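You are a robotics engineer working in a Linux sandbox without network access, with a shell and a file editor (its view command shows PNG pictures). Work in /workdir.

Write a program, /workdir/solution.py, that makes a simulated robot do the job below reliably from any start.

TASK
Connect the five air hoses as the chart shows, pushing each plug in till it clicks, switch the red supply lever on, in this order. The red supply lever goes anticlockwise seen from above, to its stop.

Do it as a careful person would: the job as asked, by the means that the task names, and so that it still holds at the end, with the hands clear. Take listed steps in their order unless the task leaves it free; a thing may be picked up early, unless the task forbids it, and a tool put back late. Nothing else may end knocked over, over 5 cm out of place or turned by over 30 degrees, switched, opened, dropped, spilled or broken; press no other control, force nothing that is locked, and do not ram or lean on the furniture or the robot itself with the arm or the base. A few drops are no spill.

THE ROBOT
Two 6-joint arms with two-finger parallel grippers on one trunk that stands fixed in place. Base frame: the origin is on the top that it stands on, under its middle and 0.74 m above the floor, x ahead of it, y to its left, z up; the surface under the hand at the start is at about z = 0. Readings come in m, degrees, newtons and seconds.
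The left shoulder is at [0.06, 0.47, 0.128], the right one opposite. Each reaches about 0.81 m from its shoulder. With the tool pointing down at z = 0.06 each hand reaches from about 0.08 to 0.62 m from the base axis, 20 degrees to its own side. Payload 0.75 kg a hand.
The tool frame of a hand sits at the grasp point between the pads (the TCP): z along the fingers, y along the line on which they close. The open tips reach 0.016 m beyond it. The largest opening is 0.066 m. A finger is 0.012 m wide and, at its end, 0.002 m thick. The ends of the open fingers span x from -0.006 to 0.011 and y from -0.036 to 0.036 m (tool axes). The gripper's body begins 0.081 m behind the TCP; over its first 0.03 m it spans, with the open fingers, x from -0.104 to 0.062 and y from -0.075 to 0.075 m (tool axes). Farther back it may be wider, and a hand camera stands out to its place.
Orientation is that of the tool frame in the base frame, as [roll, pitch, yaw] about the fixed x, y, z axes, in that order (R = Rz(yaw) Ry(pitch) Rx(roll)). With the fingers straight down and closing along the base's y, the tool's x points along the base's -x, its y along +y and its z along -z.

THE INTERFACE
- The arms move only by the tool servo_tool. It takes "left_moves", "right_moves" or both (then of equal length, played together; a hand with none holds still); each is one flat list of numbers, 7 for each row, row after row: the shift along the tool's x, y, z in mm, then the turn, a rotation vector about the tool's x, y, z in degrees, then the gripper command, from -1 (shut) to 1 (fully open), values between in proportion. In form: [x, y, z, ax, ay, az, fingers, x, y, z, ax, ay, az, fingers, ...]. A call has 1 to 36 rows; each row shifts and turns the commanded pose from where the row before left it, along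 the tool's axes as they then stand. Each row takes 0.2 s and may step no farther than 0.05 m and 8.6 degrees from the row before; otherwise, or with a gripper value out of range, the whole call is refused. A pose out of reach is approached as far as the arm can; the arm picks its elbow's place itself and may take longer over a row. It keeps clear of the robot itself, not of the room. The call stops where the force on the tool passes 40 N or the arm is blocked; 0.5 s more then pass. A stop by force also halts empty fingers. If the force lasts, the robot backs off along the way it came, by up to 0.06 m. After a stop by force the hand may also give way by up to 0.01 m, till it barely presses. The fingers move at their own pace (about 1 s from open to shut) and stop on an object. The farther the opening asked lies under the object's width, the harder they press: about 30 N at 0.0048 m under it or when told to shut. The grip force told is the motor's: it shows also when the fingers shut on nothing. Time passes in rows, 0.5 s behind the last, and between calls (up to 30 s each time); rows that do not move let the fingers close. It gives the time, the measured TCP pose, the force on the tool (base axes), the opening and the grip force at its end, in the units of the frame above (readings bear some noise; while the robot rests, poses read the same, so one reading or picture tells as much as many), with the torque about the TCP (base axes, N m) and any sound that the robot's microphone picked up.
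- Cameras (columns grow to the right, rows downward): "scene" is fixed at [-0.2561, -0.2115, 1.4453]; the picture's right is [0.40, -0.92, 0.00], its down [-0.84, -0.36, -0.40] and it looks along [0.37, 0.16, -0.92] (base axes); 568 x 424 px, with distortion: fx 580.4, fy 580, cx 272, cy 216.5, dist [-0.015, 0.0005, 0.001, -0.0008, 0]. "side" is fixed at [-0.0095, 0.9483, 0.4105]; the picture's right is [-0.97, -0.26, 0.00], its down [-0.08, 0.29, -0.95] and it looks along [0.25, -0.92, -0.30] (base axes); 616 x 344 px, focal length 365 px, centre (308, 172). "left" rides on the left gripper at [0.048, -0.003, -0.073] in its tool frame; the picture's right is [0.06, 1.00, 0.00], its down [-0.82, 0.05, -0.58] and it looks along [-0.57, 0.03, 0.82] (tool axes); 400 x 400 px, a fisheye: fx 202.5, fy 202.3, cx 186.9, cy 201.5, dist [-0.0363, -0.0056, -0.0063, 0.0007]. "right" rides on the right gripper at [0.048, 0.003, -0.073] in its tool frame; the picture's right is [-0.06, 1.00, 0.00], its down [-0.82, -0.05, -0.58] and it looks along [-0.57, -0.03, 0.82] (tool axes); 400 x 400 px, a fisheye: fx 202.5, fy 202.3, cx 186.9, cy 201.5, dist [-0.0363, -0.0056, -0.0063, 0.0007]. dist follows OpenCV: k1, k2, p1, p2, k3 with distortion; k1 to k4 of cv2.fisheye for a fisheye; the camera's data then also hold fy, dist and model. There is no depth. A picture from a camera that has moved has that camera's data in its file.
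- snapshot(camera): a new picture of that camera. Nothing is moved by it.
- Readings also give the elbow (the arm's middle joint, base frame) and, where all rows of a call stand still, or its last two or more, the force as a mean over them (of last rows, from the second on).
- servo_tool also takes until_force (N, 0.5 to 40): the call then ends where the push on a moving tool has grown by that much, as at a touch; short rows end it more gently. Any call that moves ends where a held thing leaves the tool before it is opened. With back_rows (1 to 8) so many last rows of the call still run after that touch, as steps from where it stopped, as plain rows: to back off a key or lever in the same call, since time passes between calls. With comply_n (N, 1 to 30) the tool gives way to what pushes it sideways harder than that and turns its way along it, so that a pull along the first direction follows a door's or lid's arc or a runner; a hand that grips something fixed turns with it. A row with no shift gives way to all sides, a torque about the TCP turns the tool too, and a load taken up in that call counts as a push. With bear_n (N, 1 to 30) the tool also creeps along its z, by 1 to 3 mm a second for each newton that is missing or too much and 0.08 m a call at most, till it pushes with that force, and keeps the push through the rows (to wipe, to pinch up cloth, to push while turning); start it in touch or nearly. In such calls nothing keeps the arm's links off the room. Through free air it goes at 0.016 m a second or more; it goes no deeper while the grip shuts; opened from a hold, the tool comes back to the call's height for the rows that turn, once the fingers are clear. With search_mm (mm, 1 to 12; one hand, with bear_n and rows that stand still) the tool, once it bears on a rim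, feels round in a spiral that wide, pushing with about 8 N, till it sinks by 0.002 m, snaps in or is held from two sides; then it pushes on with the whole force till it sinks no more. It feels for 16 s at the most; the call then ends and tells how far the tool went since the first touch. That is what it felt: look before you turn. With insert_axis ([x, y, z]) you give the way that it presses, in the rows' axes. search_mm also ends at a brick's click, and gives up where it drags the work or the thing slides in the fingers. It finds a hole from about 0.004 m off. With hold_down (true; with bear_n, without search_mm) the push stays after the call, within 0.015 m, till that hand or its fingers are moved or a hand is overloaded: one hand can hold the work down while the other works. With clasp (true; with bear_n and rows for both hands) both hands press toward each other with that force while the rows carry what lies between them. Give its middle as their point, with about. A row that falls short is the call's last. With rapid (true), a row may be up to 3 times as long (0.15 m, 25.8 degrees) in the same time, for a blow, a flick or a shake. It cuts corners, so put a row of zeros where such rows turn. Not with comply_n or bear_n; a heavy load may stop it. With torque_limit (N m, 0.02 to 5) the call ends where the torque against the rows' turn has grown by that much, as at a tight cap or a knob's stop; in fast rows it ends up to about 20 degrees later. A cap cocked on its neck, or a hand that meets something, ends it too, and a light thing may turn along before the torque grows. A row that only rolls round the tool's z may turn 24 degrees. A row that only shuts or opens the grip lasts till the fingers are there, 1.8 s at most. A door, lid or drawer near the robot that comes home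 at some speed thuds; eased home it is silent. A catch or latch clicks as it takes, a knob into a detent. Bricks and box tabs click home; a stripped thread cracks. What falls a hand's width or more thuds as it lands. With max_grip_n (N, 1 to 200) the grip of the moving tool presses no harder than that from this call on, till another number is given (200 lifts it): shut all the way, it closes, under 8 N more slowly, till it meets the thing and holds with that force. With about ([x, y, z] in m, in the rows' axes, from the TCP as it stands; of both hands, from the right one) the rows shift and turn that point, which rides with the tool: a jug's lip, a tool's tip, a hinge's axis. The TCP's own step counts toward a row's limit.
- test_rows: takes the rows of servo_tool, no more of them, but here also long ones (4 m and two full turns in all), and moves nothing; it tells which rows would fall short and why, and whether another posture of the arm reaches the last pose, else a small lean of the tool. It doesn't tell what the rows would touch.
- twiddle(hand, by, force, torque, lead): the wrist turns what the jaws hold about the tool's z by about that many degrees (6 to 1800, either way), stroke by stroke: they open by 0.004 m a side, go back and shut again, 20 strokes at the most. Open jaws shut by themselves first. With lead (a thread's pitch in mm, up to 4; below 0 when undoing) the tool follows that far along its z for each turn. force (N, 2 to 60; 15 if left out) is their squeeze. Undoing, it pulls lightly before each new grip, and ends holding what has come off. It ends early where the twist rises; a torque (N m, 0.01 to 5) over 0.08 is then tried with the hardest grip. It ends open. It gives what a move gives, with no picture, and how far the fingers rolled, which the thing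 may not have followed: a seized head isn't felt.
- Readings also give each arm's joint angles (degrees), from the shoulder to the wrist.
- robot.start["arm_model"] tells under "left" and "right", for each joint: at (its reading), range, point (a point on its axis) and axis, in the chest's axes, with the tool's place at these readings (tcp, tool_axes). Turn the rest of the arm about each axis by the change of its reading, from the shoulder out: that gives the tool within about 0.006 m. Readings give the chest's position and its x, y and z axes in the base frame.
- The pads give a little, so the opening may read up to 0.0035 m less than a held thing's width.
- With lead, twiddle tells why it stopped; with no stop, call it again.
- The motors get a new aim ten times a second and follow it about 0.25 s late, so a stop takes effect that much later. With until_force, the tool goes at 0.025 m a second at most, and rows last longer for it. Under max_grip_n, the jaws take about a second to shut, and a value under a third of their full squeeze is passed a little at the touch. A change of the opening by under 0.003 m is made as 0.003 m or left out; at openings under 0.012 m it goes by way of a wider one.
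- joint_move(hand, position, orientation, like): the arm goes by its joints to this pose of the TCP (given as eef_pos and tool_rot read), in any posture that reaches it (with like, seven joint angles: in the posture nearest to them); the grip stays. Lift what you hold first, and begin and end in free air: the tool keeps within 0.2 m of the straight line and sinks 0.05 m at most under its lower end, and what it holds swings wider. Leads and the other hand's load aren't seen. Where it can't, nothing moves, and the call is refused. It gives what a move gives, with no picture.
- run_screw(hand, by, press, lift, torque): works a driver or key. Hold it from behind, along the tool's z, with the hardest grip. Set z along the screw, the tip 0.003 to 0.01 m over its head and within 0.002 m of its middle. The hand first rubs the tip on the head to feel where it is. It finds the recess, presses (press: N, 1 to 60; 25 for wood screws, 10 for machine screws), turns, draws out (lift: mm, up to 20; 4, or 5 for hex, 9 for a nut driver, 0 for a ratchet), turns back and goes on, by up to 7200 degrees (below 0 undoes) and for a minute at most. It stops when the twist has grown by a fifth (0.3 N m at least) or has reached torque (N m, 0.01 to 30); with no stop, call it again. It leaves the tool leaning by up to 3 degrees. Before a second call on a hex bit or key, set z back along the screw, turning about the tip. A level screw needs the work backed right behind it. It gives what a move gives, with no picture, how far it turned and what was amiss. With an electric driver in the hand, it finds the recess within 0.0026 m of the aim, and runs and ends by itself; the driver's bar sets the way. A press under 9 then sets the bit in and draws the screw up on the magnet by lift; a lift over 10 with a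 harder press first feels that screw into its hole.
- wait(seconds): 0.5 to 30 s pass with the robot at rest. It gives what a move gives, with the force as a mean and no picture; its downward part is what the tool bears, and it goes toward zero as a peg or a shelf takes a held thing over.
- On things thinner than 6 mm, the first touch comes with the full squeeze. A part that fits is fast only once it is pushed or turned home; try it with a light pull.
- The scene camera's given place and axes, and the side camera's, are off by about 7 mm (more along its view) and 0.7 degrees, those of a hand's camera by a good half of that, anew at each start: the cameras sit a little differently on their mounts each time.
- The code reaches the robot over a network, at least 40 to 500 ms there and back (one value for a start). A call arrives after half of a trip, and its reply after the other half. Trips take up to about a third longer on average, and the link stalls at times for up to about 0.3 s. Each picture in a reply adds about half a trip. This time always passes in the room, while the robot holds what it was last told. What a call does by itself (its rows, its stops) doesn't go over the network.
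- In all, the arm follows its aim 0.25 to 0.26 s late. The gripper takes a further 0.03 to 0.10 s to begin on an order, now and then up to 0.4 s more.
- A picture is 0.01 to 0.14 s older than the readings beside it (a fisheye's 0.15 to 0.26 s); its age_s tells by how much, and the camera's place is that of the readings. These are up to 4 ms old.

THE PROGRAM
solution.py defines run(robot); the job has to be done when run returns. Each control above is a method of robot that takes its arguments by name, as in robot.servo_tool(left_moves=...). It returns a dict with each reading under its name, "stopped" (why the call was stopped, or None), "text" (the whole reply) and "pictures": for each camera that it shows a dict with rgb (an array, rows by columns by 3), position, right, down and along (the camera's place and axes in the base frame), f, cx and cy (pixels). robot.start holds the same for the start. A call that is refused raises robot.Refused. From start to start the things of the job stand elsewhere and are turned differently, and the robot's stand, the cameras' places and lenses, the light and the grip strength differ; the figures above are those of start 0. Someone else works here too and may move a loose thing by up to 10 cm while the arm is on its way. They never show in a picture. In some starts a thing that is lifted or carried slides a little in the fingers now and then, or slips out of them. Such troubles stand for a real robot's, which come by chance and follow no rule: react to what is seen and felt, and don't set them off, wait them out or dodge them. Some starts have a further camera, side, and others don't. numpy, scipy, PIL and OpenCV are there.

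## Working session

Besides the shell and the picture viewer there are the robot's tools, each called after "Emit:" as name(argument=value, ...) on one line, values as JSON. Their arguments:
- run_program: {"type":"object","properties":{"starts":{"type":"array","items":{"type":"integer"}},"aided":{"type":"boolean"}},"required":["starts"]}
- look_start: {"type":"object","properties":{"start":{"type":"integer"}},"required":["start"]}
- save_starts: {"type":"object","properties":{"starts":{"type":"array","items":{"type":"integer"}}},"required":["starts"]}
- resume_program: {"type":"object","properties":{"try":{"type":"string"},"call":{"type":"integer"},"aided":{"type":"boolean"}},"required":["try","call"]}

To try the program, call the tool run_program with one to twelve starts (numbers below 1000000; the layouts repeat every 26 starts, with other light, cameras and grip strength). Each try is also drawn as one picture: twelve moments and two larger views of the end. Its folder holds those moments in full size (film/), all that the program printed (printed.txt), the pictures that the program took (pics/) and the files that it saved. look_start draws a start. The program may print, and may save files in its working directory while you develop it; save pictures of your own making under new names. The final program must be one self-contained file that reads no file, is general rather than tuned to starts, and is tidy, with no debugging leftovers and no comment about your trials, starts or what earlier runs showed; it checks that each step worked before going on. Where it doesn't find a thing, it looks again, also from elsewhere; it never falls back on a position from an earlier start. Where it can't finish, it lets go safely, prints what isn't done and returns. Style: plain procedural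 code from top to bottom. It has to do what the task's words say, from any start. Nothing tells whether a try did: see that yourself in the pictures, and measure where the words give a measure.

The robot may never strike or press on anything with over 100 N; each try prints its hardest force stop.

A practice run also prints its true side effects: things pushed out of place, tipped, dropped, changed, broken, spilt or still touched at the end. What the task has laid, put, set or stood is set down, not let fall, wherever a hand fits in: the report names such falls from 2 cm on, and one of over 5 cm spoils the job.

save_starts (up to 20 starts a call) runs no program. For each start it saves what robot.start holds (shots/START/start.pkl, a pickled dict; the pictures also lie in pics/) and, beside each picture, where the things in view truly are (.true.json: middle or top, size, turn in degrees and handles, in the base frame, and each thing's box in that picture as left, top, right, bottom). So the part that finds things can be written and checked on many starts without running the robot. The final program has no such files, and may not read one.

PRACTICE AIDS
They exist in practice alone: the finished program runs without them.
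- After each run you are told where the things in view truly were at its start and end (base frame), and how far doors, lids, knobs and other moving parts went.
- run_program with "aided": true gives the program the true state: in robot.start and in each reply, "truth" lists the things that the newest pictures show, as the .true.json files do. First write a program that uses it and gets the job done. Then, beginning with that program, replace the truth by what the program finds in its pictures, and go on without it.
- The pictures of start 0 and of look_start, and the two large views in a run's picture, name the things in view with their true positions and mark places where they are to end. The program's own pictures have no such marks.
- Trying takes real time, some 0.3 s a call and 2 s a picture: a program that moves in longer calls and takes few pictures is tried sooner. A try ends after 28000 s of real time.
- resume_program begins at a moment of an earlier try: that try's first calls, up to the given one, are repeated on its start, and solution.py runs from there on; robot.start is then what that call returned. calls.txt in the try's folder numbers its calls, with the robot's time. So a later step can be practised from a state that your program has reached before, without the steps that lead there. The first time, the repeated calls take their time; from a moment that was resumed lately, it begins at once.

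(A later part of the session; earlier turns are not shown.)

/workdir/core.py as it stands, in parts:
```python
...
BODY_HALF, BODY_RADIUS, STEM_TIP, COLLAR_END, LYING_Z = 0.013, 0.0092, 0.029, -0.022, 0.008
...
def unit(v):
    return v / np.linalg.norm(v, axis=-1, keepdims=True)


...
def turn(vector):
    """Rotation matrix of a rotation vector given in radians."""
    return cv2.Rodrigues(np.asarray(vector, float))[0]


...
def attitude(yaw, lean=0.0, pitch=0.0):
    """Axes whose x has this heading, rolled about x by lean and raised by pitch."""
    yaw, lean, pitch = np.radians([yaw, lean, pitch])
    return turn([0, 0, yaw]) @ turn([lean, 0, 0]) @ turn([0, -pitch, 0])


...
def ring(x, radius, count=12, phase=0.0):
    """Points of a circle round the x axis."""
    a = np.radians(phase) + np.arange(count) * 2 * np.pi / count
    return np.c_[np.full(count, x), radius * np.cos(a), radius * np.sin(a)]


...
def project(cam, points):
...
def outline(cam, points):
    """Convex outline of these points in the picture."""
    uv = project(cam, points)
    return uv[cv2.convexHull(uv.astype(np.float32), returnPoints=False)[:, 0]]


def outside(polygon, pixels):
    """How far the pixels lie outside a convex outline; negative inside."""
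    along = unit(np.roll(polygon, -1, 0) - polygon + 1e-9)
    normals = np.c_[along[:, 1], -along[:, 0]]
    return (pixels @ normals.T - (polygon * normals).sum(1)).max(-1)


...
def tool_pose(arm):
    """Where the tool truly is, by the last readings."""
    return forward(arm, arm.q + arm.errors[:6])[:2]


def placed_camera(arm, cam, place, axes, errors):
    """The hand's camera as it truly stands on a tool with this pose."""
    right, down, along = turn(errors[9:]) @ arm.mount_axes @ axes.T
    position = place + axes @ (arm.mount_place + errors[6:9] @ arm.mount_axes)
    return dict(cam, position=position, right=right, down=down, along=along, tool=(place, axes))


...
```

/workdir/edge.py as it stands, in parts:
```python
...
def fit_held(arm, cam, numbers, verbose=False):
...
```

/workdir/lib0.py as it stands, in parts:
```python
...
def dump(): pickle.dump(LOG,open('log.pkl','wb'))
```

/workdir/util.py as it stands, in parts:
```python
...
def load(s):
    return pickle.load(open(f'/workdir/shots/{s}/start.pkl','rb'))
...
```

```bash
cd /workdir && cat src/50_act.py exp.py dev.py build.py edge.py t13.py t12.py util.py replay.py rp.py
```

```text
# ---------------------------------------------------------------- picking and seating

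UP = np.array([0.0, 0.0, 1.0])
CARRY_Z, HOVER_Z, CRUISE_Z = 0.058, 0.075, 0.15


def stand_still(arm):
    """Take the pose that the hand has come to as its commanded one."""
    arm.command = forward(arm, arm.q)[:2]
    arm.place, arm.angles = tool_pose(arm)[0], measured_angles(arm)


def travel(job, arm, place, angles):
    """Go there over the top of everything, and round the arm's own base."""
    place, angles = np.array(place, float), np.array(angles, float)
    legs = []
    if np.linalg.norm((place - arm.place)[:2]) > 0.04 or np.abs(angles - arm.angles).max() > 25:
        height = max(CRUISE_Z, min(place[2], arm.place[2]))
        start, end = (within_reach(arm, np.r_[at[:2], max(at[2], height)]) for at in (arm.place, place))
        legs.append((start, arm.angles, 0.045))
        (near, first), (far, last) = ((np.hypot(*(at - arm.shoulder)[:2]), bearing(at - arm.shoulder)) for at in (start, end))
        for t in (0.25, 0.5, 0.75, 1.0):
            at = arm.shoulder + (near + (far - near) * t) * heading(first + (last - first) * t)
            legs.append(([at[0], at[1], start[2] + (end[2] - start[2]) * t], arm.angles + (angles - arm.angles) * t, 0.045))
    return move(job, arm, *legs, (place, angles, 0.03), rest=2)


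def park(job, arm):
    if np.linalg.norm(arm.place - lookout(arm)) > 0.01:
        arm.opening = FULL_OPENING
        travel(job, arm, lookout(arm), (0, 0, LOOKOUT_PITCH))


def other_arm(job, arm):
    return job.arms['right' if arm.hand == 'left' else 'left']


def look_closer(job, grasp):
    """The plug as seen from just above it, following it if it has been moved; None if it is gone."""
    arm, plug = grasp.arm, grasp.plug
    park(job, other_arm(job, arm))
    arm.opening = FULL_OPENING
    for height in (HOVER_Z, 0.17):
        place = grasp.place + UP * (height - grasp.place[2])
        if rail_clearance(job, place + hand_points(FULL_OPENING) @ tool_axes(grasp.angles).T) < 0.015:
            place[2] = max(place[2], 0.125)
        travel(job, arm, place, grasp.angles)
        seen = find_plugs(job, snapshot(job, arm), [plug.colour])
        seen = [other for other in seen if np.linalg.norm(other.place - plug.place) < 0.13]
        if seen:
            return min(seen, key=lambda other: np.linalg.norm(other.place - plug.place))
    return None


def lowest_tip(arm):
    place, axes = tool_pose(arm)
    return (place + (FINGER_ENDS + np.sign(FINGER_ENDS) * [0, max(arm.width / 2 - BODY_RADIUS, 0), 0]) @ axes.T)[:, 2].min()


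def pick(job, grasp):
    """Take the plug from the bench and lift it. Gives what is known of it in the fingers, or None."""
    arm, angles = grasp.arm, grasp.angles
    way = tool_axes(angles)[:, 2] * [1, 1, 0] * (abs(angles[1]) > 5) - UP
    arm.opening = grasp.opening
    travel(job, arm, grasp.place - way * 0.055, angles)
    above = grasp.place - way * 0.026
    move(job, arm, (above, angles, 0.015), rest=2)
    goal = grasp.place + np.clip(above - tool_pose(arm)[0], -0.008, 0.008) - 0.002 * UP
    move(job, arm, (goal, angles, 0.009), rest=2)
    if lowest_tip(arm) > 0.002:
        move(job, arm, (goal - min(lowest_tip(arm), 0.005) * UP, angles, 0.005), rest=2)
    gap = lowest_tip(arm)
    print('   down', (tool_pose(arm)[0] - grasp.place).round(4), 'gap %.4f' % gap, arm.force)
    held = None
    if gap < 0.0065:
        set_fingers(job, arm, 0.0)
        place, axes = tool_pose(arm)
        depth = (axes.T @ (grasp.plug.place - place + UP * min(lowest_tip(arm), 0.0015)))[2]
        print('   width', arm.width, 'depth %.4f' % depth)
        if 0.0125 < arm.width < 0.021:
            held = Record(colour=grasp.plug.colour, numbers=np.array([GRIP_X, 0, depth, 0, angles[2]]), grasp=grasp)
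        else:
            set_fingers(job, arm, grasp.opening)
    move(job, arm, (grasp.place - way * (CARRY_Z - grasp.place[2]), angles, 0.015), rest=1)
    return held if held and holding(arm) else None


def holding(arm):
    return arm.width > 0.0125


def hose_needed(job, port, place, yaw):
    """The length of hose from the plug seated in a port to a plug with this pose."""
    anchor = port_place(job.rail, port) + (COLLAR_END - BODY_HALF) * heading(job.rail[2])
    chord = (place + COLLAR_END * heading(yaw) - anchor)[:2]
    bends = np.radians(np.abs([wrapped(bearing(chord) - job.rail[2] - 180), wrapped(bearing(chord) - yaw)]))
    return np.linalg.norm(chord) + BEND_RADIUS * (bends - np.sin(bends)).sum()


def carry(job, held, place, angles):
    """Carry the plug there, out round the front of the hoses that hang from the rail."""
    arm, start = held.grasp.arm, to_rail(job.rail, held.grasp.arm.place)
    end = to_rail(job.rail, place)
    anchors = [port for port, colour in job.seated.items() if colour == held.colour]
    legs = []
    for t in np.linspace(0, 1, 6)[:-1] if abs(end[1] - start[1]) > 0.03 else [0.5]:
        y = start[1] + (end[1] - start[1]) * min(t / 0.8, 1)
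        now = arm.angles + (angles - arm.angles) * t
        passed = [port for port, colour in job.seated.items()
                  if colour != held.colour and abs(PORT_Y[port] - y) < 0.12]
        straight = start[0] + (end[0] - start[0]) * t
        for x in np.arange(min(LANE_X if passed else straight, straight), PORT_X - 0.05, 0.005):
            at = from_rail(job.rail, [x, y, CARRY_Z])
            points = at + hand_points(0.02) @ tool_axes(now).T
            plug_yaw = now[0] + 180 * held.grasp.reversed
            if (robot_clearance(job, points) > 0.025 and rail_clearance(job, points) > 0.01 and reach_left(arm, at, now) > 0
                    and all(hose_needed(job, port, at, plug_yaw) < HOSE_LENGTH - 0.02 for port in anchors)):
                legs.append((at, now, 0.025))
                break
    return move(job, arm, *legs, (place, angles, 0.02), rest=2) and holding(arm)


def seating_angles(job, held):
    return np.array([job.rail[2] - held.numbers[3], seating_lean(job, held.grasp.arm, held.grasp.port, held.grasp.angles[2]),
                     held.numbers[4]])


def line_up(job, held, goal, lag, tolerance):
    """Run the stem's tip up to the goal, always the same way so that the joints trail alike.

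    lag, what the command must lead by, is improved in place.
    """
    arm, axis = held.grasp.arm, heading(job.rail[2])
    angles = seating_angles(job, held)
    place = goal - tool_axes(angles) @ (held.numbers[:3] + STEM_TIP * held_axes(held.numbers)[:, 0])
    for _ in range(6):
        if not move(job, arm, (place + lag - 0.03 * axis, angles, 0.02), (place + lag, angles, 0.01), rest=2):
            return False
        error = goal - stem_tip(arm, held)
        print('   line', (error * 1000).round(1), (lag * 1000).round(1))
        if np.abs(error @ attitude(job.rail[2]) * [0.4, 1, 1]).max() < tolerance:
            break
        lag += np.clip(error, -0.008, 0.008) * 0.9
    return holding(arm)


def find_mouth(job, cam, port):
    """The middle of the port's mouth, corrected across the line of sight by the picture."""
    expected = port_place(job.rail, port)
    for place, _, score in find_bores(cam, job.rail, expected, 0.008, 0.008)[:1]:
        sight = unit(place - cam['position'])
        return cam['position'] + sight * (sight @ (expected - cam['position']))
    return None


def push_home(job, held, mouth):
    """Feed the stem into the mouth and push until it clicks. Tells whether it did."""
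    arm, axis = held.grasp.arm, heading(job.rail[2])
    (place, axes), begun = arm.command, (stem_tip(arm, held) - mouth) @ axis
    job.heard = ''

    def press(depth, force):
        """The joints are springs: command them as far beyond as the force bends them."""
        at, _, jacobian = forward(arm, arm.q + arm.errors[:6])
        wrench = np.r_[force * axis, np.cross(stem_tip(arm, held) - at, force * axis)]
        joints = jacobian.T @ wrench / JOINT_STIFFNESS
        give = jacobian @ joints
        pose = place + (depth - begun) * axis + give[:3], turn(give[3:]) @ axes
        done = play(job, arm, steps_between(arm.command, pose, 0.004 if force == 0 else 0.012) + [pose] * 2)
        off = (stem_tip(arm, held) - mouth) @ attitude(job.rail[2])
        print('   press %.1f %d' % (depth * 1000, force), (off * 1000).round(1), arm.force, job.heard, done)
        return off[0], done

    depth, going = press(0.009, 0)
    for force in (3, 6, 9, 12, 15, 18, 21, 24, 27, 30):
        if 'snap' in job.heard or not going or not holding(arm) or force > 6 and depth < 0.004:
            break
        depth, going = press(max(depth, 0.004), force)
    stand_still(arm)
    return 'snap' in job.heard


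def seat(job, held):
    """Put the held plug into its port. Tells whether it clicked home."""
    arm, port, axis = held.grasp.arm, held.grasp.port, heading(job.rail[2])
    mouth, lag = port_place(job.rail, port), np.array([0.0, 0.0, 0.004])
    if not carry(job, held, mouth - 0.085 * axis + 0.012 * UP, seating_angles(job, held)):
        return False
    if not line_up(job, held, mouth - 0.02 * axis, lag, 0.003):
        return False
    cam = snapshot(job, arm)
    if not see_held_plug(arm, cam, held):
        return False
    seen = find_mouth(job, cam, port)
    print('   held', (held.numbers[:3] * 1000).round(1), held.numbers[3:].round(1), 'misfit %.2f' % held.misfit,
          'mouth', None if seen is None else ((seen - mouth) * 1000).round(1))
    check_truth(job, held)
    mouth = mouth if seen is None else seen
    for sideways, up in ((0, 0), (0, -2.5), (0, 2.5), (2.5, 0), (-2.5, 0)):
        aim = mouth + attitude(job.rail[2]) @ [0, sideways / 1000, up / 1000]
        if not line_up(job, held, aim - 0.005 * axis, lag, 0.0008):
            return False
        if push_home(job, held, aim):
            job.seated[port] = held.colour
            return True
    return False


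def let_go(job, arm):
    stand_still(arm)
    set_fingers(job, arm, 0.03)
    move(job, arm, (arm.place + 0.07 * UP, arm.angles, 0.015))
def true_plugs(job):
    out=[]; T=job.robot.truth or []
    for t in T:
        if 'plug' in t['name']:
            col=t['name'].split()[0]; h=[x for x in T if x['name']==col+' air hose']
            c=np.array(t['centre'])
            if h:
                cs=np.array(h[0]['corners']); e=cs[np.linalg.norm(cs-c,axis=1).argmin()]; d=unit(c-e)
            else: d=np.array([1.,0,0])
            out.append((col,c-0.008*d,d))
    return out
def check_truth(job,held):
    T=job.robot.truth
    if not T: return
    lever=[t for t in T if 'lever' in t['name']]
    if lever: job.pivot=np.array(lever[0]['pivot'])
    place,axes=tool_pose(held.grasp.arm); est=place+axes@held.numbers[:3]; d=axes@held_axes(held.numbers)[:,0]
    c=[(np.linalg.norm(P-est),i) for i,(k,P,_) in enumerate(true_plugs(job)) if k==held.colour]
    if not c: return
    _,P,D=true_plugs(job)[min(c)[1]]
    print('   TRUTH est-true rel rail',((to_rail(job.rail,est)-(P-job.pivot*[1,1,0]))*1000).round(1),'dir est',d.round(2),'true',D.round(2))
def run(robot):
    job=begin(robot); job.pivot=np.array([t for t in robot.truth if 'lever' in t['name']][0]['pivot'])
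    find_rail(job); survey(job)
    W={'green':(1,2),'blue':(3,5),'yellow':(0,4),'red':(6,8),'black':(7,9)}
    for colour in ('green','blue','yellow','red','black'):
      for attempt in range(3):
        ports=[p for p in W[colour] if p not in job.seated]
        if not ports: break
        for arm in job.arms.values(): park(job,arm)
        seen=[]
        for arm in job.arms.values(): seen+=find_plugs(job,snapshot(job,arm),[colour])
        seen.sort(key=lambda p:-p.sharpness); plugs=[]
        for p in seen:
            if all(np.linalg.norm(p.place-o.place)>0.03 for o in plugs): plugs.append(p)
        print(colour,[(p.place[:2].round(3).tolist(),round(p.yaw)) for p in plugs])
        opts=[]
        for p in plugs:
            port=ports[0] if len(ports)==1 else ports[int(p.yaw<0)]
            end=1 if port==W[colour][0] else -1
            for arm in job.arms.values():
                for g in grasps(job,arm,p,end,port)[:1]: g.end=end; opts.append(g)
        if not opts: print(' no grasp'); break
        g=min(opts,key=lambda g:g.cost)
        p=look_closer(job,g)
        if p is None: print(' lost'); continue
        gs=grasps(job,g.arm,p,g.end,g.port)
        if not gs: print(' no grasp close'); continue
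        g=gs[0]; print(' grasp',g.arm.hand,PORT_NAMES[g.port],p.place.round(3),g.angles.round(0),g.opening,'cost %.1f clutter %.1f'%(g.cost,g.clutter))
        held=pick(job,g)
        if held:
            ok=see_held_plug(g.arm,snapshot(job,g.arm),held)
            print('   lifted',(held.numbers[:3] * 1000).round(1), held.numbers[3:].round(1), 'misfit %.2f' % held.misfit); check_truth(job,held)
            ok=seat(job,held); print(' seated',ok)
            let_go(job,g.arm)
    for arm in job.arms.values(): park(job,arm); snapshot(job,arm)
    robot.snapshot(camera='scene')
    for k,P,D in true_plugs(job): print(k,((P-job.pivot*[1,1,0])*1000).round(1),D.round(2))


# ---- development wrapper (not part of the final program)
import pickle as _pickle, time as _time, traceback as _traceback
class _Log:
    def __init__(s, robot):
        s.r = robot; s.start = robot.start; s.Refused = robot.Refused; s.log = [('start', {}, robot.start)]; s.truth = robot.start.get('truth')
    def __getattr__(s, name):
        f = getattr(s.r, name)
        def call(**k):
            out = f(**k); s.log.append((name, k, out))
            if out.get('truth'): s.truth = out['truth']
            return out
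        return call
_main = run
def run(robot):
    r = _Log(robot); t = _time.process_time(); w = _time.time()
    try:
        _main(r)
    except Exception:
        print(_traceback.format_exc())
    finally:
        _pickle.dump(r.log, open('log.pkl', 'wb'))
        print('cpu %.0f wall %.0f calls %d' % (_time.process_time() - t, _time.time() - w, len(r.log)))
import sys,glob
mode=sys.argv[1]
t=''.join(open(f).read() for f in sorted(glob.glob('/workdir/src/*.py')))
open('/workdir/core.py','w').write(t)
for extra in sys.argv[2:]: t+='\n\n'+open(extra).read()
if mode=='dev': t+=open('/workdir/dev.py').read()
open('/workdir/solution.py','w').write(t)
compile(t,'solution.py','exec')
from core import *
from scipy.optimize import minimize
COL=[0.0048,0.0030,-0.022]
def held_axes(numbers):
    return (attitude(numbers[3], 0, -numbers[4]).T * [-1, 1, -1]).T @ turn([np.radians(numbers[5]), 0, 0])

def plug_edges(cam, place, axes):
    """The plug's edges that the camera sees: points along them in the plug's frame, their directions, and edge numbers."""
    eye = (cam['position'] - place) @ axes
    rear, front = ring(-BODY_HALF, BODY_RADIUS, 6), ring(BODY_HALF, BODY_RADIUS, 6)
    facing = ring(0, 1, 6, 30) @ eye > 0.866 * BODY_RADIUS
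    lines = [(rear[i], front[i]) for i in range(6) if facing[i] or facing[i - 1]]
    lines += [(front[i], front[(i + 1) % 6]) for i in range(6) if facing[i]]
    lines += [(rear[i], rear[(i + 1) % 6]) for i in range(6) if facing[i] or eye[0] < -BODY_HALF]
    on_body = len(lines)
    top = unit(eye * [0, 1, 1]); side = np.cross([1, 0, 0], top); x = np.array([1., 0, 0])
    def rim(at, radius, angle):
        return at * x + radius * (np.cos(np.radians(angle)) * top + np.sin(np.radians(angle)) * side)
    lines += [(rim(-BODY_HALF, COL[0], a), rim(COL[2], COL[1], a)) for a in (-95, 95)]
    lines += [(rim(-BODY_HALF, COL[0], a), rim(-BODY_HALF, COL[0], a + 45)) for a in (-45, 0)]
    lines += [(rim(COL[2], 0.0021, -40), rim(COL[2], 0.0021, 40))]
    on_collar = len(lines)
    lines += [(rim(BODY_HALF, 0.003, a), rim(STEM_TIP - 0.001, 0.003, a)) for a in (-90, 90)]
    lines += [(rim(STEM_TIP, 0.0028, -35), rim(STEM_TIP, 0.0028, 35))]
    points, ways, edge = [], [], []
    for i, (a, b) in enumerate(lines):
        count = int(np.linalg.norm(b - a) / 0.0015) + 2
        points += list(a + (b - a) * np.linspace(0.12, 0.88, count)[:, None]); ways += [unit(b - a)] * count; edge += [i] * count
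    points, ways, edge = np.array(points), np.array(ways), np.array(edge)
    pixels = project(cam, place + points @ axes.T)
    collar = outline(cam, place + np.vstack([ring(-BODY_HALF, COL[0]), ring(COL[2], COL[1]), ring(-0.03, 0.002)]) @ axes.T)
    body = outline(cam, place + np.vstack([rear, front]) @ axes.T)
    shown = np.where(edge < on_body, outside(collar, pixels) > 1.5, (edge < on_collar) | (outside(body, pixels) > 1.5))
    along = unit(project(cam, place + (points + 0.001 * ways) @ axes.T) - pixels)
    members = (edge[shown] == np.unique(edge[shown])[:, None]).astype(np.float32)
    return points[shown], along[shown, ::-1] * [1, -1], members

def edge_score(image, pixels, normals, members, reach):
    """How well edges of the picture run through these pixels, for each set of them."""
    first, second = (cv2.remap(image, *np.moveaxis((pixels + side * reach * normals).astype(np.float32), -1, 0), cv2.INTER_LINEAR) for side in (-1, 1))
    counts = members.sum(1)
    contrast = np.linalg.norm(members @ (first - second), axis=-1) / counts
    weight = np.sqrt(counts)
    return np.sqrt(contrast + 0.02) @ weight / weight.sum()

def fit_held(arm, cam, numbers, verbose=False):
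    on_tool = placed_camera(arm, cam, np.zeros(3), np.eye(3), arm.errors)
    image = cv2.GaussianBlur(np.sqrt(cam['image']), (0, 0), 0.8)
    sight = unit(numbers[:3] - on_tool['position']); across = np.cross([0, 1, 0], sight)
    shifts = np.array([a * across + [0, y, 0] + d * sight for a in np.arange(-0.012, 0.0121, 0.0008) for y in (-0.001, -0.0005, 0, 0.0005, 0.001) for d in (-0.004, 0, 0.004)])
    found = []
    for roll in ((0, -12, 12) if arm.width > 0.0157 else (30, -18, 18)):
        for pitch in numbers[4] + np.arange(-32, 33, 8):
            trial = np.r_[numbers[:4], pitch, roll]
            points, normals, members = plug_edges(on_tool, trial[:3], held_axes(trial))
            scores = edge_score(image, project(on_tool, trial[:3] + points @ held_axes(trial).T + shifts[:, None]), normals, members, 1.5)
            trial[:3] += shifts[scores.argmax()]
            found.append((scores.max(), trial))
    found.sort(key=lambda f: -f[0])
    results = []
    scale = np.array([0.0005, 0.0003, 0.0015, 1.0, 3.0, 5.0])
    basis = np.eye(6); basis[0, :3] = across; basis[2, :3] = sight
    for _, start in found[:3]:
        points, normals, members = plug_edges(on_tool, start[:3], held_axes(start))
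        def cost(steps):
            trial = start + (steps * scale) @ basis
            return -edge_score(image, project(on_tool, trial[:3] + points @ held_axes(trial).T)[None], normals, members, 1.0)[0]
        r = minimize(cost, np.zeros(6), method='Nelder-Mead', options=dict(initial_simplex=np.vstack([np.zeros(6), np.eye(6)]), xatol=0.05, fatol=1e-4, maxfev=400))
        results.append((-r.fun, start + (r.x * scale) @ basis))
    return max(results, key=lambda f: f[0])
from util import *; from edge import *; import edge,time
np.set_printoptions(precision=1,suppress=True,linewidth=200)
H=pickle.load(open('held.pkl','rb')); ims=[]
for k,h in enumerate(H):
    arm=h['arm']
    if k%2==0: prior=np.r_[h['before'],0]
    t=time.process_time(); sc,n=fit_held(arm,h['cam'],prior); t=time.process_time()-t
    place,axes=tool_pose(arm); d=axes@held_axes(n)[:,0]; est=place+axes@n[:3]+0.008*d
    T=min((t for t in h['truth'] if t['name']==h['colour']+' hose plug'),key=lambda t:np.linalg.norm(t['centre']-est))
    print(h['f'][-2:],h['i'],h['colour'][:5].ljust(5),'sc %.2f'%sc,'prior',prior[2].round(4),'fit',n[:3]*1000,n[3:],'err',(est-T['centre'])*1000,'up %.1f tilt %d'%(np.degrees(np.arcsin(d[2])),T['tilt']-90),'%.2fs'%t)
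    c=placed_camera(arm,h['cam'],np.zeros(3),np.eye(3),arm.errors)
    x0,y0=int(c['cx'])-40,120
    im=up(h['cam']['rgb'][y0:y0+120,x0:x0+80],3); im=np.clip(im*1.4,0,255).astype(np.uint8)
    P,N,M=plug_edges(c,n[:3],held_axes(n))
    for u in (project(c,n[:3]+P@held_axes(n).T)-[x0,y0]+0.5)*3-0.5: cv2.circle(im,tuple((u*16).astype(int).tolist()),12,(255,0,255),-1,cv2.LINE_AA,4)
    ims.append(im)
save('a',grid([ims[i] for i in (0,1,4,5,6,7,10,11,12,17,19,23)],6))
from rp import *
import copy
out=[]
for f in sys.argv[1:]:
    stops(f)
    m=module(f); r=Replay(f); orig=m.see_held_plug
    def hook(arm,cam,held):
        before=held.numbers.copy(); ok=orig(arm,cam,held)
        out.append(dict(f=f,i=r.i,arm=copy.deepcopy(arm),cam={k:v for k,v in cam.items() if k not in('maps','free')},colour=held.colour,before=before,after=held.numbers.copy(),truth=r.truth,port=held.grasp.port,angles=held.grasp.angles,misfit=held.misfit))
        return ok
    m.see_held_plug=hook; go(m,r)
pickle.dump(out,open('held.pkl','wb'))
import core as m
ims=[]
for h in out:
    c=m.placed_camera(h['arm'],h['cam'],np.zeros(3),np.eye(3),h['arm'].errors); n=h['after']
    x0,y0=int(c['cx'])-55,95
    im=up(h['cam']['rgb'][y0:y0+170,x0:x0+120],2); im=np.clip(im*1.25,0,255).astype(np.uint8)
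    for pts in (np.vstack([m.ring(x,m.BODY_RADIUS,6) for x in (-0.013,0.013)]),np.vstack([m.ring(x,0.003) for x in (0.013,0.029)])):
        o=(m.outline(c,n[:3]+pts@m.held_axes(n).T)-[x0,y0]+0.5)*2-0.5
        cv2.polylines(im,[(o*16).astype(np.int32)],True,(255,255,255),1,cv2.LINE_AA,4)
    cv2.putText(im,'%s %d w%.1f'%(h['f'][-2:],h['i'],h['arm'].width*1000),(2,14),0,0.5,(255,255,0),1)
    ims.append(im)
save('a',grid(ims[:24],8))
import cv2, numpy as np, pickle, json
def load(s):
    return pickle.load(open(f'/workdir/shots/{s}/start.pkl','rb'))
def truth(s,cam='scene'):
    return json.load(open(f'/workdir/shots/{s}/pics/000_{cam}.true.json'))['things']
def save(name,rgb):
    cv2.imwrite('/workdir/v/'+name+'.png',cv2.cvtColor(np.ascontiguousarray(rgb),cv2.COLOR_RGB2BGR))
def up(im,k,interp=cv2.INTER_CUBIC):
    return cv2.resize(im,None,fx=k,fy=k,interpolation=interp)
def grid(ims,n):
    h=max(i.shape[0] for i in ims); w=max(i.shape[1] for i in ims)
    r=(len(ims)+n-1)//n
    out=np.zeros((r*h,n*w,3),np.uint8)
    for k,i in enumerate(ims):
        out[(k//n)*h:(k//n)*h+i.shape[0],(k%n)*w:(k%n)*w+i.shape[1]]=i
    return out
def rd(p):
    return cv2.cvtColor(cv2.imread(p),cv2.COLOR_BGR2RGB)
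import pickle, numpy as np
class End(Exception): pass
class Replay:
    class Refused(Exception): pass
    def __init__(s, folder, stop=None, loose=False):
        s.log = pickle.load(open(f'/workdir/runs/{folder}/log.pkl','rb')); s.start = s.log[0][2]; s.i = 0; s.stop = stop or len(s.log); s.truth = s.start.get('truth'); s.loose=loose
    def __getattr__(s, name):
        def call(**k):
            s.i += 1
            if s.i >= s.stop: raise End('end of log')
            n, kk, out = s.log[s.i]
            if n != name:
                if s.loose and name!='snapshot': s.i-=1; return s.last
                if s.loose:
                    while s.log[s.i][0]!='snapshot': s.i+=1
                    n,kk,out=s.log[s.i]
                else: raise End(f'call {s.i}: {name} but log has {n}')
            if n!='snapshot': s.last=out
            if out.get('truth'): s.truth = out['truth']
            return out
        return call
# replay a run with its own solution.py, with hooks
import sys, io, contextlib, importlib.util
from util import *; from replay import *
def module(folder):
    spec=importlib.util.spec_from_file_location('sol',f'/workdir/runs/{folder}/solution.py'); m=importlib.util.module_from_spec(spec); spec.loader.exec_module(m); return m
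def go(m,r):
    with contextlib.redirect_stdout(io.StringIO()):
        try: m._main(r)
        except End as e: print(e,file=sys.stderr)
def stops(folder):
    L=pickle.load(open(f'/workdir/runs/{folder}/log.pkl','rb'))
    for i,(n,k,o) in enumerate(L):
        if o.get('stopped') or o.get('heard'):
            h='left' if 'left_moves' in k else 'right'
            print(i,h,o['time'],o[h+'_eef_pos'],o[h+'_tool_rot'],o.get('heard'),str(o['stopped'])[:110])
```

```bash
cd /workdir && python3 t13.py && python3 -c "
import pickle
H=pickle.load(open('held.pkl','rb'))
for t in H[0]['truth']:
    if 'plug' in t['name'] or 'lever' in t['name']: print(t)
"
```

```text
t0 51 green sc 0.44 prior 0.0085 fit [4.  0.2 9.8] [ 0.9 14.2 -0.1] err [ 4.   0.7 -1.2] up -5.8 tilt -1 0.27s
t0 55 green sc 0.44 prior 0.0085 fit [ 2.9  0.1 14.8] [  1.1 -13.2   4.3] err [ 3.3  1.4 -2. ] up 27.2 tilt 20 0.26s
t0 138 green sc 0.43 prior 0.0091 fit [ 0.8  0.2 12.5] [1.2 8.7 1.5] err [-0.7  2.7 -1.7] up 0.5 tilt 0 0.30s
t0 142 green sc 0.41 prior 0.0091 fit [ 1.6  0.3 10.5] [-0.6 14.9  2.3] err [ 1.3  0.8 -1.1] up -3.5 tilt 2 0.35s
t0 188 blue  sc 0.43 prior 0.0091 fit [ 2.9 -0.6 11.8] [-0.1 11.3  1.6] err [ 4.   1.  -2.7] up -0.2 tilt 2 0.34s
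t0 192 blue  sc 0.40 prior 0.0091 fit [ 1.4 -1.  11.5] [-0.3  9.5 33.6] err [ 5.3  2.5 -3.8] up 4.8 tilt 4 0.29s
t0 214 blue  sc 0.43 prior 0.0131 fit [-1.   0.2 17. ] [ -0.8  -4.4 -10.6] err [ 0.8  2.1 -4. ] up 4.9 tilt 3 0.28s
t0 218 blue  sc 0.42 prior 0.0131 fit [-1.4  0.3 19.2] [ -0.4 -13.5  30.1] err [ 3.7  1.1 -3.3] up 13.9 tilt 7 0.28s
t0 262 yello sc 0.43 prior 0.0126 fit [-0.5  0.3 13.6] [ 0.6 10.2 10.4] err [ 2.9 -3.4 -1.5] up -3.0 tilt -2 0.33s
t0 266 yello sc 0.43 prior 0.0126 fit [-0.7  0.3 14.4] [ 1.5 11.1 11.1] err [ 4.7  1.2 -2.9] up -1.5 tilt 0 0.31s
t0 342 black sc 0.45 prior 0.0091 fit [ 2.1 -0.5 11.7] [ 1.6 11.7 -2.7] err [ 4.   1.4 -1.3] up -1.5 tilt 0 0.28s
t0 346 black sc 0.44 prior 0.0091 fit [ 1.8 -0.5 12.2] [ 0.6 11.6 -2.3] err [ 6.2  2.1 -2.5] up 1.2 tilt 3 0.29s
t5 53 green sc 0.44 prior 0.0092 fit [ 0.3 -0.2 12.5] [ 1.  10.  -1.9] err [-5.2  3.8 -3.1] up -0.1 tilt 1 0.27s
t5 57 green sc 0.41 prior 0.0092 fit [ 0.8 -0.2 11.9] [-0.6 11.1 -2.1] err [-3.8  1.8 -1.7] up 1.8 tilt 4 0.29s
t5 143 green sc 0.39 prior 0.0087 fit [ 3.7 -0.  10.8] [-1.2 14.6 -3.8] err [-3.9  2.1 -1.8] up -5.4 tilt -1 0.36s
t5 147 green sc 0.41 prior 0.0087 fit [ 3.3 -0.1 11.8] [-0.8 12.1 -3.5] err [-4.3  1.8 -2.8] up 1.9 tilt 3 0.36s
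t5 192 blue  sc 0.44 prior 0.0091 fit [ 1.6  0.2 14.1] [ 0.3  7.8 -0.1] err [-4.2 -2.  -4.1] up 3.1 tilt 1 0.33s
t5 196 blue  sc 0.42 prior 0.0091 fit [ 2.  -0.1 14. ] [ 2.1  8.6 -2.2] err [-3.   3.6 -4.1] up 5.7 tilt 4 0.34s
t5 259 yello sc 0.45 prior 0.0091 fit [ 1.6 -0.3 12. ] [ 0.9 10.6 -0.5] err [-4.6  3.8 -3.3] up -0.5 tilt 1 0.33s
t5 262 yello sc 0.42 prior 0.0091 fit [ 1.5 -0.3 11.9] [ 1.4 11.7 -0.7] err [-4.2  2.  -1.7] up 3.1 tilt 5 0.30s
t5 289 yello sc 0.43 prior 0.0087 fit [ 4.2 -0.3 11.3] [ 0.1 13.3 -2.2] err [-5.6  2.  -2.3] up -5.4 tilt -2 0.31s
t5 292 yello sc 0.45 prior 0.0087 fit [ 4.2 -0.  10.7] [-1.3 11.7  0. ] err [-5.1  2.2 -1.6] up 2.9 tilt 4 0.28s
t5 342 red   sc 0.46 prior 0.0088 fit [ 3.1 -0.3 12.2] [ 0.5 10.6 -0.9] err [-5.2  3.2 -2.7] up -0.8 tilt 0 0.28s
t5 348 red   sc 0.45 prior 0.0088 fit [ 2.8 -0.3 13.5] [1.9 9.  0.3] err [-4.   1.8 -2.7] up 6.3 tilt 5 0.27s
t5 401 black sc 0.46 prior 0.0087 fit [ 3.1  0.3 13.6] [-0.8  8.3  1.1] err [-3.1 -0.3 -3.1] up 1.7 tilt 0 0.29s
t5 406 black sc 0.47 prior 0.0087 fit [ 3.1 -0.1 13.8] [ 0.4  8.6 -0.4] err [-1.3  2.6 -3.3] up 5.1 tilt 4 0.36s
{'name': 'green hose plug', 'centre': [0.281, 0.331, 0.008], 'size': [0.016, 0.018, 0.042], 'yaw': -79.0, 'tilt': 90, 'foot_top_z': [0.0, 0.016]}
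{'name': 'green hose plug', 'centre': [0.313, -0.031, 0.031], 'size': [0.016, 0.018, 0.042], 'yaw': 123.0, 'tilt': 89, 'foot_top_z': [0.023, 0.04]}
{'name': 'blue hose plug', 'centre': [0.277, 0.071, 0.008], 'size': [0.016, 0.018, 0.042], 'yaw': 177.0, 'tilt': 90, 'foot_top_z': [-0.004, 0.02]}
{'name': 'blue hose plug', 'centre': [0.215, -0.289, 0.008], 'size': [0.016, 0.018, 0.042], 'yaw': -14.0, 'tilt': 90, 'foot_top_z': [-0.004, 0.02]}
{'name': 'yellow hose plug', 'centre': [0.167, 0.38, 0.008], 'size': [0.016, 0.018, 0.042], 'yaw': 33.0, 'tilt': 90, 'foot_top_z': [0.0, 0.016]}
{'name': 'yellow hose plug', 'centre': [0.083, 0.023, 0.008], 'size': [0.016, 0.018, 0.042], 'yaw': 47.0, 'tilt': 90, 'foot_top_z': [0.0, 0.016]}
{'name': 'red hose plug', 'centre': [0.271, 0.484, 0.008], 'size': [0.016, 0.018, 0.042], 'yaw': 57.0, 'tilt': 90, 'foot_top_z': [0.0, 0.016]}
{'name': 'red hose plug', 'centre': [0.261, 0.119, 0.008], 'size': [0.016, 0.018, 0.042], 'yaw': 42.0, 'tilt': 90, 'foot_top_z': [0.0, 0.016]}
{'name': 'black hose plug', 'centre': [0.25, 0.046, 0.008], 'size': [0.016, 0.018, 0.042], 'yaw': 128.0, 'tilt': 90, 'foot_top_z': [0.0, 0.016]}
{'name': 'black hose plug', 'centre': [0.284, -0.315, 0.008], 'size': [0.016, 0.018, 0.042], 'yaw': 79.0, 'tilt': 90, 'foot_top_z': [0.0, 0.016]}
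{'name': 'red supply lever', 'centre': [0.419, 0.155, 0.09], 'handles': [[0.419, 0.141, 0.091]], 'moves': 'turns', 'axis': [0.0, 0.0, 1.0], 'pivot': [0.419, 0.169, 0.09], 'now': 0.0, 'shut_open': [0.0, 90.0]}
```

View /workdir/v/a.png

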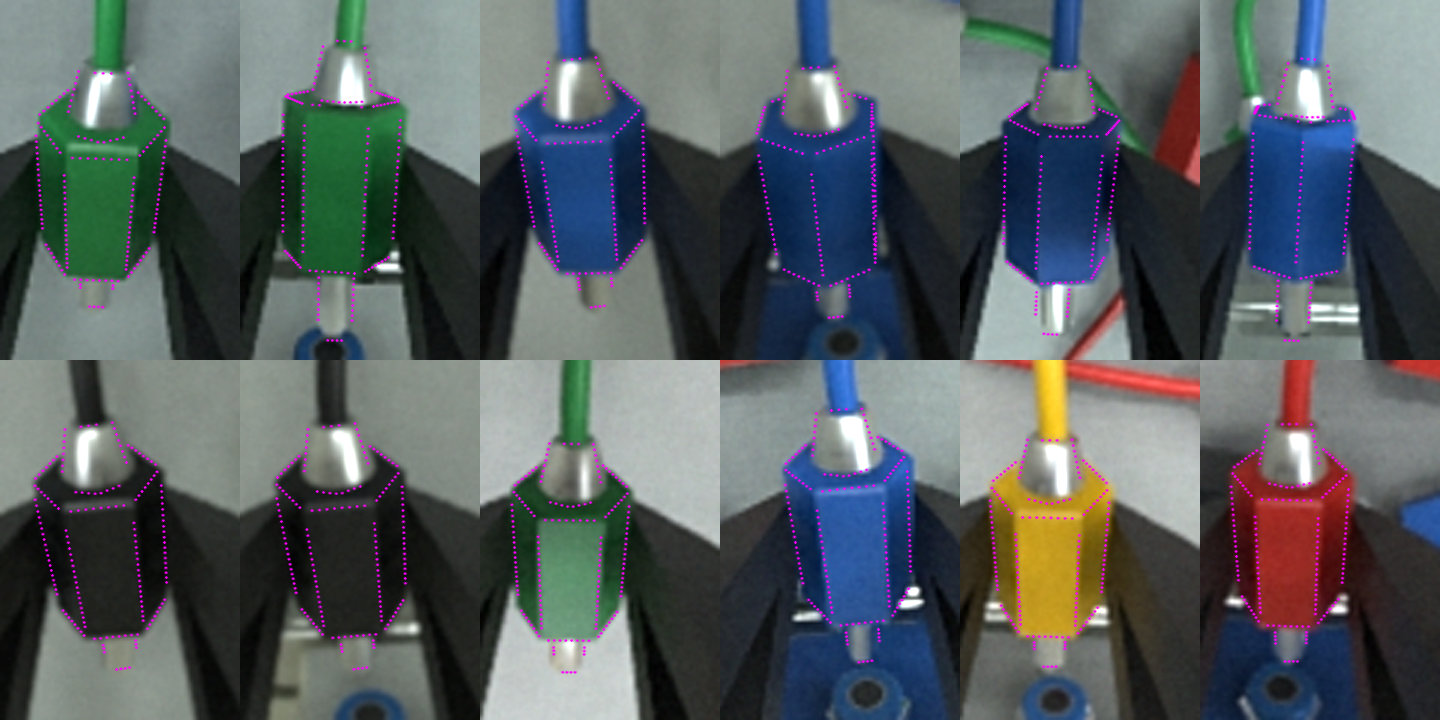

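```bash
cd /workdir && grep -l "bear_n\|search_mm" runs/*/solution.py; cat > edge2.py <<'EOF'
from core import *
from scipy.optimize import minimize
D=dict(R=0.0092,front=0.013,rear=-0.013,c0=0.0048,c1=0.0030,cend=-0.022,sr=0.003,tip=0.029,tr=0.0028,hr=0.0021)
def held_axes(numbers):
    return (attitude(numbers[3], 0, -numbers[4]).T * [-1, 1, -1]).T @ turn([np.radians(numbers[5]), 0, 0])
def plug_edges(cam, place, axes, D=D):
    eye = (cam['position'] - place) @ axes
    rear, front = ring(D['rear'], D['R'], 6), ring(D['front'], D['R'], 6)
    facing = ring(0, 1, 6, 30) @ eye > 0.866 * BODY_RADIUS
    lines = [(rear[i], front[i]) for i in range(6) if facing[i] or facing[i - 1]]
    lines += [(front[i], front[(i + 1) % 6]) for i in range(6) if facing[i]]
    lines += [(rear[i], rear[(i + 1) % 6]) for i in range(6) if facing[i] or eye[0] < -BODY_HALF]
    on_body = len(lines)
    top = unit(eye * [0, 1, 1]); side = np.cross([1, 0, 0], top); x = np.array([1., 0, 0])
    def rim(at, radius, angle):
        return at * x + radius * (np.cos(np.radians(angle)) * top + np.sin(np.radians(angle)) * side)
    lines += [(rim(D['rear'], D['c0'], a), rim(D['cend'], D['c1'], a)) for a in (-95, 95)]
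    lines += [(rim(D['rear'], D['c0'], a), rim(D['rear'], D['c0'], a + 45)) for a in (-45, 0)]
    lines += [(rim(D['cend'], D['hr'], -40), rim(D['cend'], D['hr'], 40))]
    on_collar = len(lines)
    lines += [(rim(D['front'], D['sr'], a), rim(D['tip'] - 0.001, D['sr'], a)) for a in (-90, 90)]
    lines += [(rim(D['tip'], D['tr'], -35), rim(D['tip'], D['tr'], 35))]
    points, ways, edge = [], [], []
    for i, (a, b) in enumerate(lines):
        count = int(np.linalg.norm(b - a) / 0.0015) + 2
        points += list(a + (b - a) * np.linspace(0.12, 0.88, count)[:, None]); ways += [unit(b - a)] * count; edge += [i] * count
    points, ways, edge = np.array(points), np.array(ways), np.array(edge)
    pixels = project(cam, place + points @ axes.T)
    collar = outline(cam, place + np.vstack([ring(-BODY_HALF, D['c0']), ring(D['cend'], D['c1']), ring(-0.03, 0.002)]) @ axes.T)
    body = outline(cam, place + np.vstack([rear, front]) @ axes.T)
    shown = np.where(edge < on_body, outside(collar, pixels) > 1.5, (edge < on_collar) | (outside(body, pixels) > 1.5))
    along = unit(project(cam, place + (points + 0.001 * ways) @ axes.T) - pixels)
    members = (edge[shown] == np.unique(edge[shown])[:, None]).astype(np.float32)
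    return points[shown], along[shown, ::-1] * [1, -1], members
def edge_score(image, pixels, normals, members, reach):
    first, second = (cv2.remap(image, *np.moveaxis((pixels + side * reach * normals).astype(np.float32), -1, 0), cv2.INTER_LINEAR) for side in (-1, 1))
    counts = members.sum(1)
    contrast = np.linalg.norm(members @ (first - second), axis=-1) / counts
    weight = np.sqrt(counts)
    return np.sqrt(contrast + 0.02) @ weight / weight.sum()
def refine(on_tool,image,start,D,free=(0,1,2,3,4,5)):
    sight = unit(start[:3] - on_tool['position']); across = np.cross([0, 1, 0], sight)
    scale = np.array([0.0005, 0.0003, 0.0015, 1.0, 3.0, 5.0])
    basis = np.eye(6); basis[0, :3] = across; basis[2, :3] = sight
    B=(scale[:,None]*basis)[list(free)]; n=len(B)
    points, normals, members = plug_edges(on_tool, start[:3], held_axes(start),D)
    def cost(steps):
        trial = start + steps @ B
        return -edge_score(image, project(on_tool, trial[:3] + points @ held_axes(trial).T)[None], normals, members, 1.0)[0]
    r = minimize(cost, np.zeros(n), method='Nelder-Mead', options=dict(initial_simplex=np.vstack([np.zeros(n), 0.7*np.eye(n)]), xatol=0.05, fatol=1e-4, maxfev=400))
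    return -r.fun, start + r.x @ B
EOF
cat > t14.py <<'EOF'
# tune model dims with depth and pitch pinned to the truth
from util import *; import edge; from edge2 import *
np.set_printoptions(precision=2,suppress=True,linewidth=200)
H=pickle.load(open('held.pkl','rb')); S=[]
for k,h in enumerate(H):
    arm=h['arm']
    if k%2==0: prior=np.r_[h['before'],0]
    sc,n=edge.fit_held(arm,h['cam'],prior)
    c=placed_camera(arm,h['cam'],np.zeros(3),np.eye(3),arm.errors); image=cv2.GaussianBlur(np.sqrt(h['cam']['image']),(0,0),0.8)
    place,axes=tool_pose(arm); d=axes@held_axes(n)[:,0]; est=place+axes@n[:3]+0.008*d
    T=min((t for t in h['truth'] if t['name']==h['colour']+' hose plug'),key=lambda t:np.linalg.norm(t['centre']-est))
    for _ in range(3):
        d=axes@held_axes(n)[:,0]; est=place+axes@n[:3]+0.008*d
        n[4]+=np.degrees(np.arcsin(d[2]))-(T['tilt']-90)
        s=unit(n[:3]-c['position']); n[:3]-=s*(est[2]-T['centre'][2])/(axes@s)[2]
        sc,n=refine(c,image,n,D,(0,1,3,5))
    S.append([c,image,n,place,axes,T])
pickle.dump(S,open('held2.pkl','wb'))
def total(D): return np.mean([edge_score(im,project(c,n[:3]+(E:=plug_edges(c,n[:3],held_axes(n),D))[0]@held_axes(n).T)[None],E[1],E[2],1.0)[0] for c,im,n,*_ in S])
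for it in range(4):
    for key in D:
        xs=D[key]+np.arange(-4,5)*0.0001*(1 if key in('R','c0','c1','sr') else 2); v=[total({**D,key:x}) for x in xs]
        D[key]=xs[np.argmax(np.convolve(v,[1,2,1],'same')/np.convolve(np.ones(9),[1,2,1],'same'))]
    for s in S: s[2]=refine(s[0],s[1],s[2],D,(0,1,3,5))[1]
    print({k:round(v*1000,1) for k,v in D.items()},total(D))
for c,im,n,place,axes,T in S:
    sc,m=refine(c,im,n,D); sc,m=refine(c,im,m,D)
    tip=lambda n:axes@(n[:3]+0.029*held_axes(n)[:,0])
    print('%.2f'%sc,(m-n)[:3]*1000,(m-n)[3:],'tip',(tip(m)-tip(n))*1000,'pinned',n[:3]*1000)
EOF
python3 t14.py
```

```text
{'R': np.float64(9.0), 'front': np.float64(12.2), 'rear': np.float64(-12.8), 'c0': np.float64(4.8), 'c1': np.float64(3.4), 'cend': np.float64(-21.2), 'sr': np.float64(2.9), 'tip': np.float64(28.4), 'tr': np.float64(2.4), 'hr': np.float64(2.9)} 0.43090445
{'R': np.float64(9.0), 'front': np.float64(12.2), 'rear': np.float64(-12.8), 'c0': np.float64(4.6), 'c1': np.float64(3.8), 'cend': np.float64(-20.8), 'sr': np.float64(2.9), 'tip': np.float64(28.0), 'tr': np.float64(2.4), 'hr': np.float64(2.7)} 0.43577003
{'R': np.float64(9.0), 'front': np.float64(12.2), 'rear': np.float64(-12.8), 'c0': np.float64(4.5), 'c1': np.float64(4.0), 'cend': np.float64(-20.8), 'sr': np.float64(2.9), 'tip': np.float64(27.8), 'tr': np.float64(2.6), 'hr': np.float64(2.7)} 0.43621653
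{'R': np.float64(9.0), 'front': np.float64(12.2), 'rear': np.float64(-12.8), 'c0': np.float64(4.5), 'c1': np.float64(4.0), 'cend': np.float64(-20.8), 'sr': np.float64(2.9), 'tip': np.float64(27.8), 'tr': np.float64(2.6), 'hr': np.float64(2.7)} 0.4362981
0.44 [-0.8   0.02  1.  ] [ 0.08 -1.91  0.01] tip [ 0.09 -0.93  0.1 ] pinned [4.95 0.32 9.02]
0.44 [-0.37  0.01  0.24] [ 0.62 -6.88 -0.  ] tip [-0.97  0.32  3.05] pinned [ 4.79  0.08 11.32]
0.45 [-0.02  0.02 -0.03] [ 0.01 -0.91  0.27] tip [-0.01  0.03  0.49] pinned [ 1.89  0.13 10.38]
0.42 [-0.66 -0.03  0.92] [-0.01 -1.25 -0.39] tip [ 0.8  -0.04 -0.14] pinned [2.41 0.38 9.94]
0.44 [-0.8  -0.07  1.38] [-0.03 -1.35  0.06] tip [-0.32 -0.98 -0.52] pinned [ 4.45 -0.38  8.86]
0.41 [-0.23  0.06  0.27] [-0.13  0.71  0.04] tip [ 0.31  0.04 -0.56] pinned [ 3.87 -0.43  6.86]
0.43 [-0.81  0.05  1.28] [ 0.07 -1.93  0.44] tip [-0.47  0.62 -0.27] pinned [ 1.58  0.06 12.42]
0.42 [-0.94 -0.07  1.46] [ 0.07 -2.17 -1.31] tip [ 0.79 -0.05 -0.37] pinned [ 0.78  0.33 14.88]
0.44 [ 0.46  0.   -0.65] [-0.06  0.46  0.07] tip [0.19 0.52 0.36] pinned [ 0.47  0.24 11.72]
0.44 [-0.04 -0.01  0.19] [ 0.04  0.58 -0.21] tip [ 0.07  0.02 -0.48] pinned [ 0.7   0.41 11.61]
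0.45 [-0.11 -0.03  0.11] [ 0.18 -2.98 -0.54] tip [ 0.08 -0.08  1.42] pinned [ 2.57 -0.38 10.52]
0.45 [-0.81 -0.19  1.19] [ 0.38 -1.72 -0.71] tip [ 1.    0.01 -0.12] pinned [ 3.34 -0.31  9.59]
0.45 [-0.15  0.04  0.28] [0.1  0.54 0.1 ] tip [-0.12  0.19 -0.52] pinned [ 2.22 -0.2   9.1 ]
0.41 [-0.66  0.    0.96] [ 0.19 -1.43 -0.57] tip [ 0.79  0.09 -0.06] pinned [ 2.04 -0.09  9.99]
0.40 [-0.81  0.02  0.88] [ 0.04 -2.52  0.63] tip [0.94 0.05 0.53] pinned [ 4.87 -0.04  9.39]
0.42 [-1.01 -0.04  1.88] [ 0.26 -3.65  0.85] tip [1.28 0.1  0.26] pinned [ 5.07 -0.01  8.37]
0.45 [-1.    0.01  1.7 ] [-0.13 -1.67  0.04] tip [-0.02 -1.27 -0.63] pinned [4.38 0.06 8.92]
0.43 [-1.19 -0.05  2.23] [-0.01 -1.62 -0.19] tip [ 1.63 -0.   -1.05] pinned [4.61 0.07 8.68]
0.45 [-0.14 -0.02  0.46] [ 0.08  1.1  -0.09] tip [-0.01  0.22 -0.98] pinned [ 3.09 -0.08  8.65]
0.43 [-0.34  0.03  0.46] [-0.03 -0.82  0.31] tip [0.41 0.01 0.06] pinned [ 2.8  -0.12  9.9 ]
0.43 [-0.38 -0.01  0.56] [-0.01 -1.03  0.33] tip [-0.17 -0.43  0.03] pinned [ 5.29 -0.15  9.16]
0.46 [ 0.22  0.   -0.28] [-0.05  0.4  -0.05] tip [-0.27 -0.03  0.02] pinned [ 5.27 -0.02  8.43]
0.46 [-0.01 -0.03  0.1 ] [ 0.49  0.27 -0.03] tip [-0.21  0.02 -0.24] pinned [ 4.39 -0.13  9.34]
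0.46 [-0.58 -0.09  0.62] [-0.32 -1.78  0.05] tip [ 0.64 -0.22  0.45] pinned [ 4.7  -0.12  9.87]
0.48 [-0.42  0.02  0.51] [-0.02 -1.63  0.02] tip [-0.01 -0.49  0.39] pinned [5.1  0.12 9.75]
0.49 [-0.5  -0.08  0.81] [ 0.22 -1.24 -0.97] tip [ 0.63  0.01 -0.04] pinned [5.1  0.13 9.67]
```

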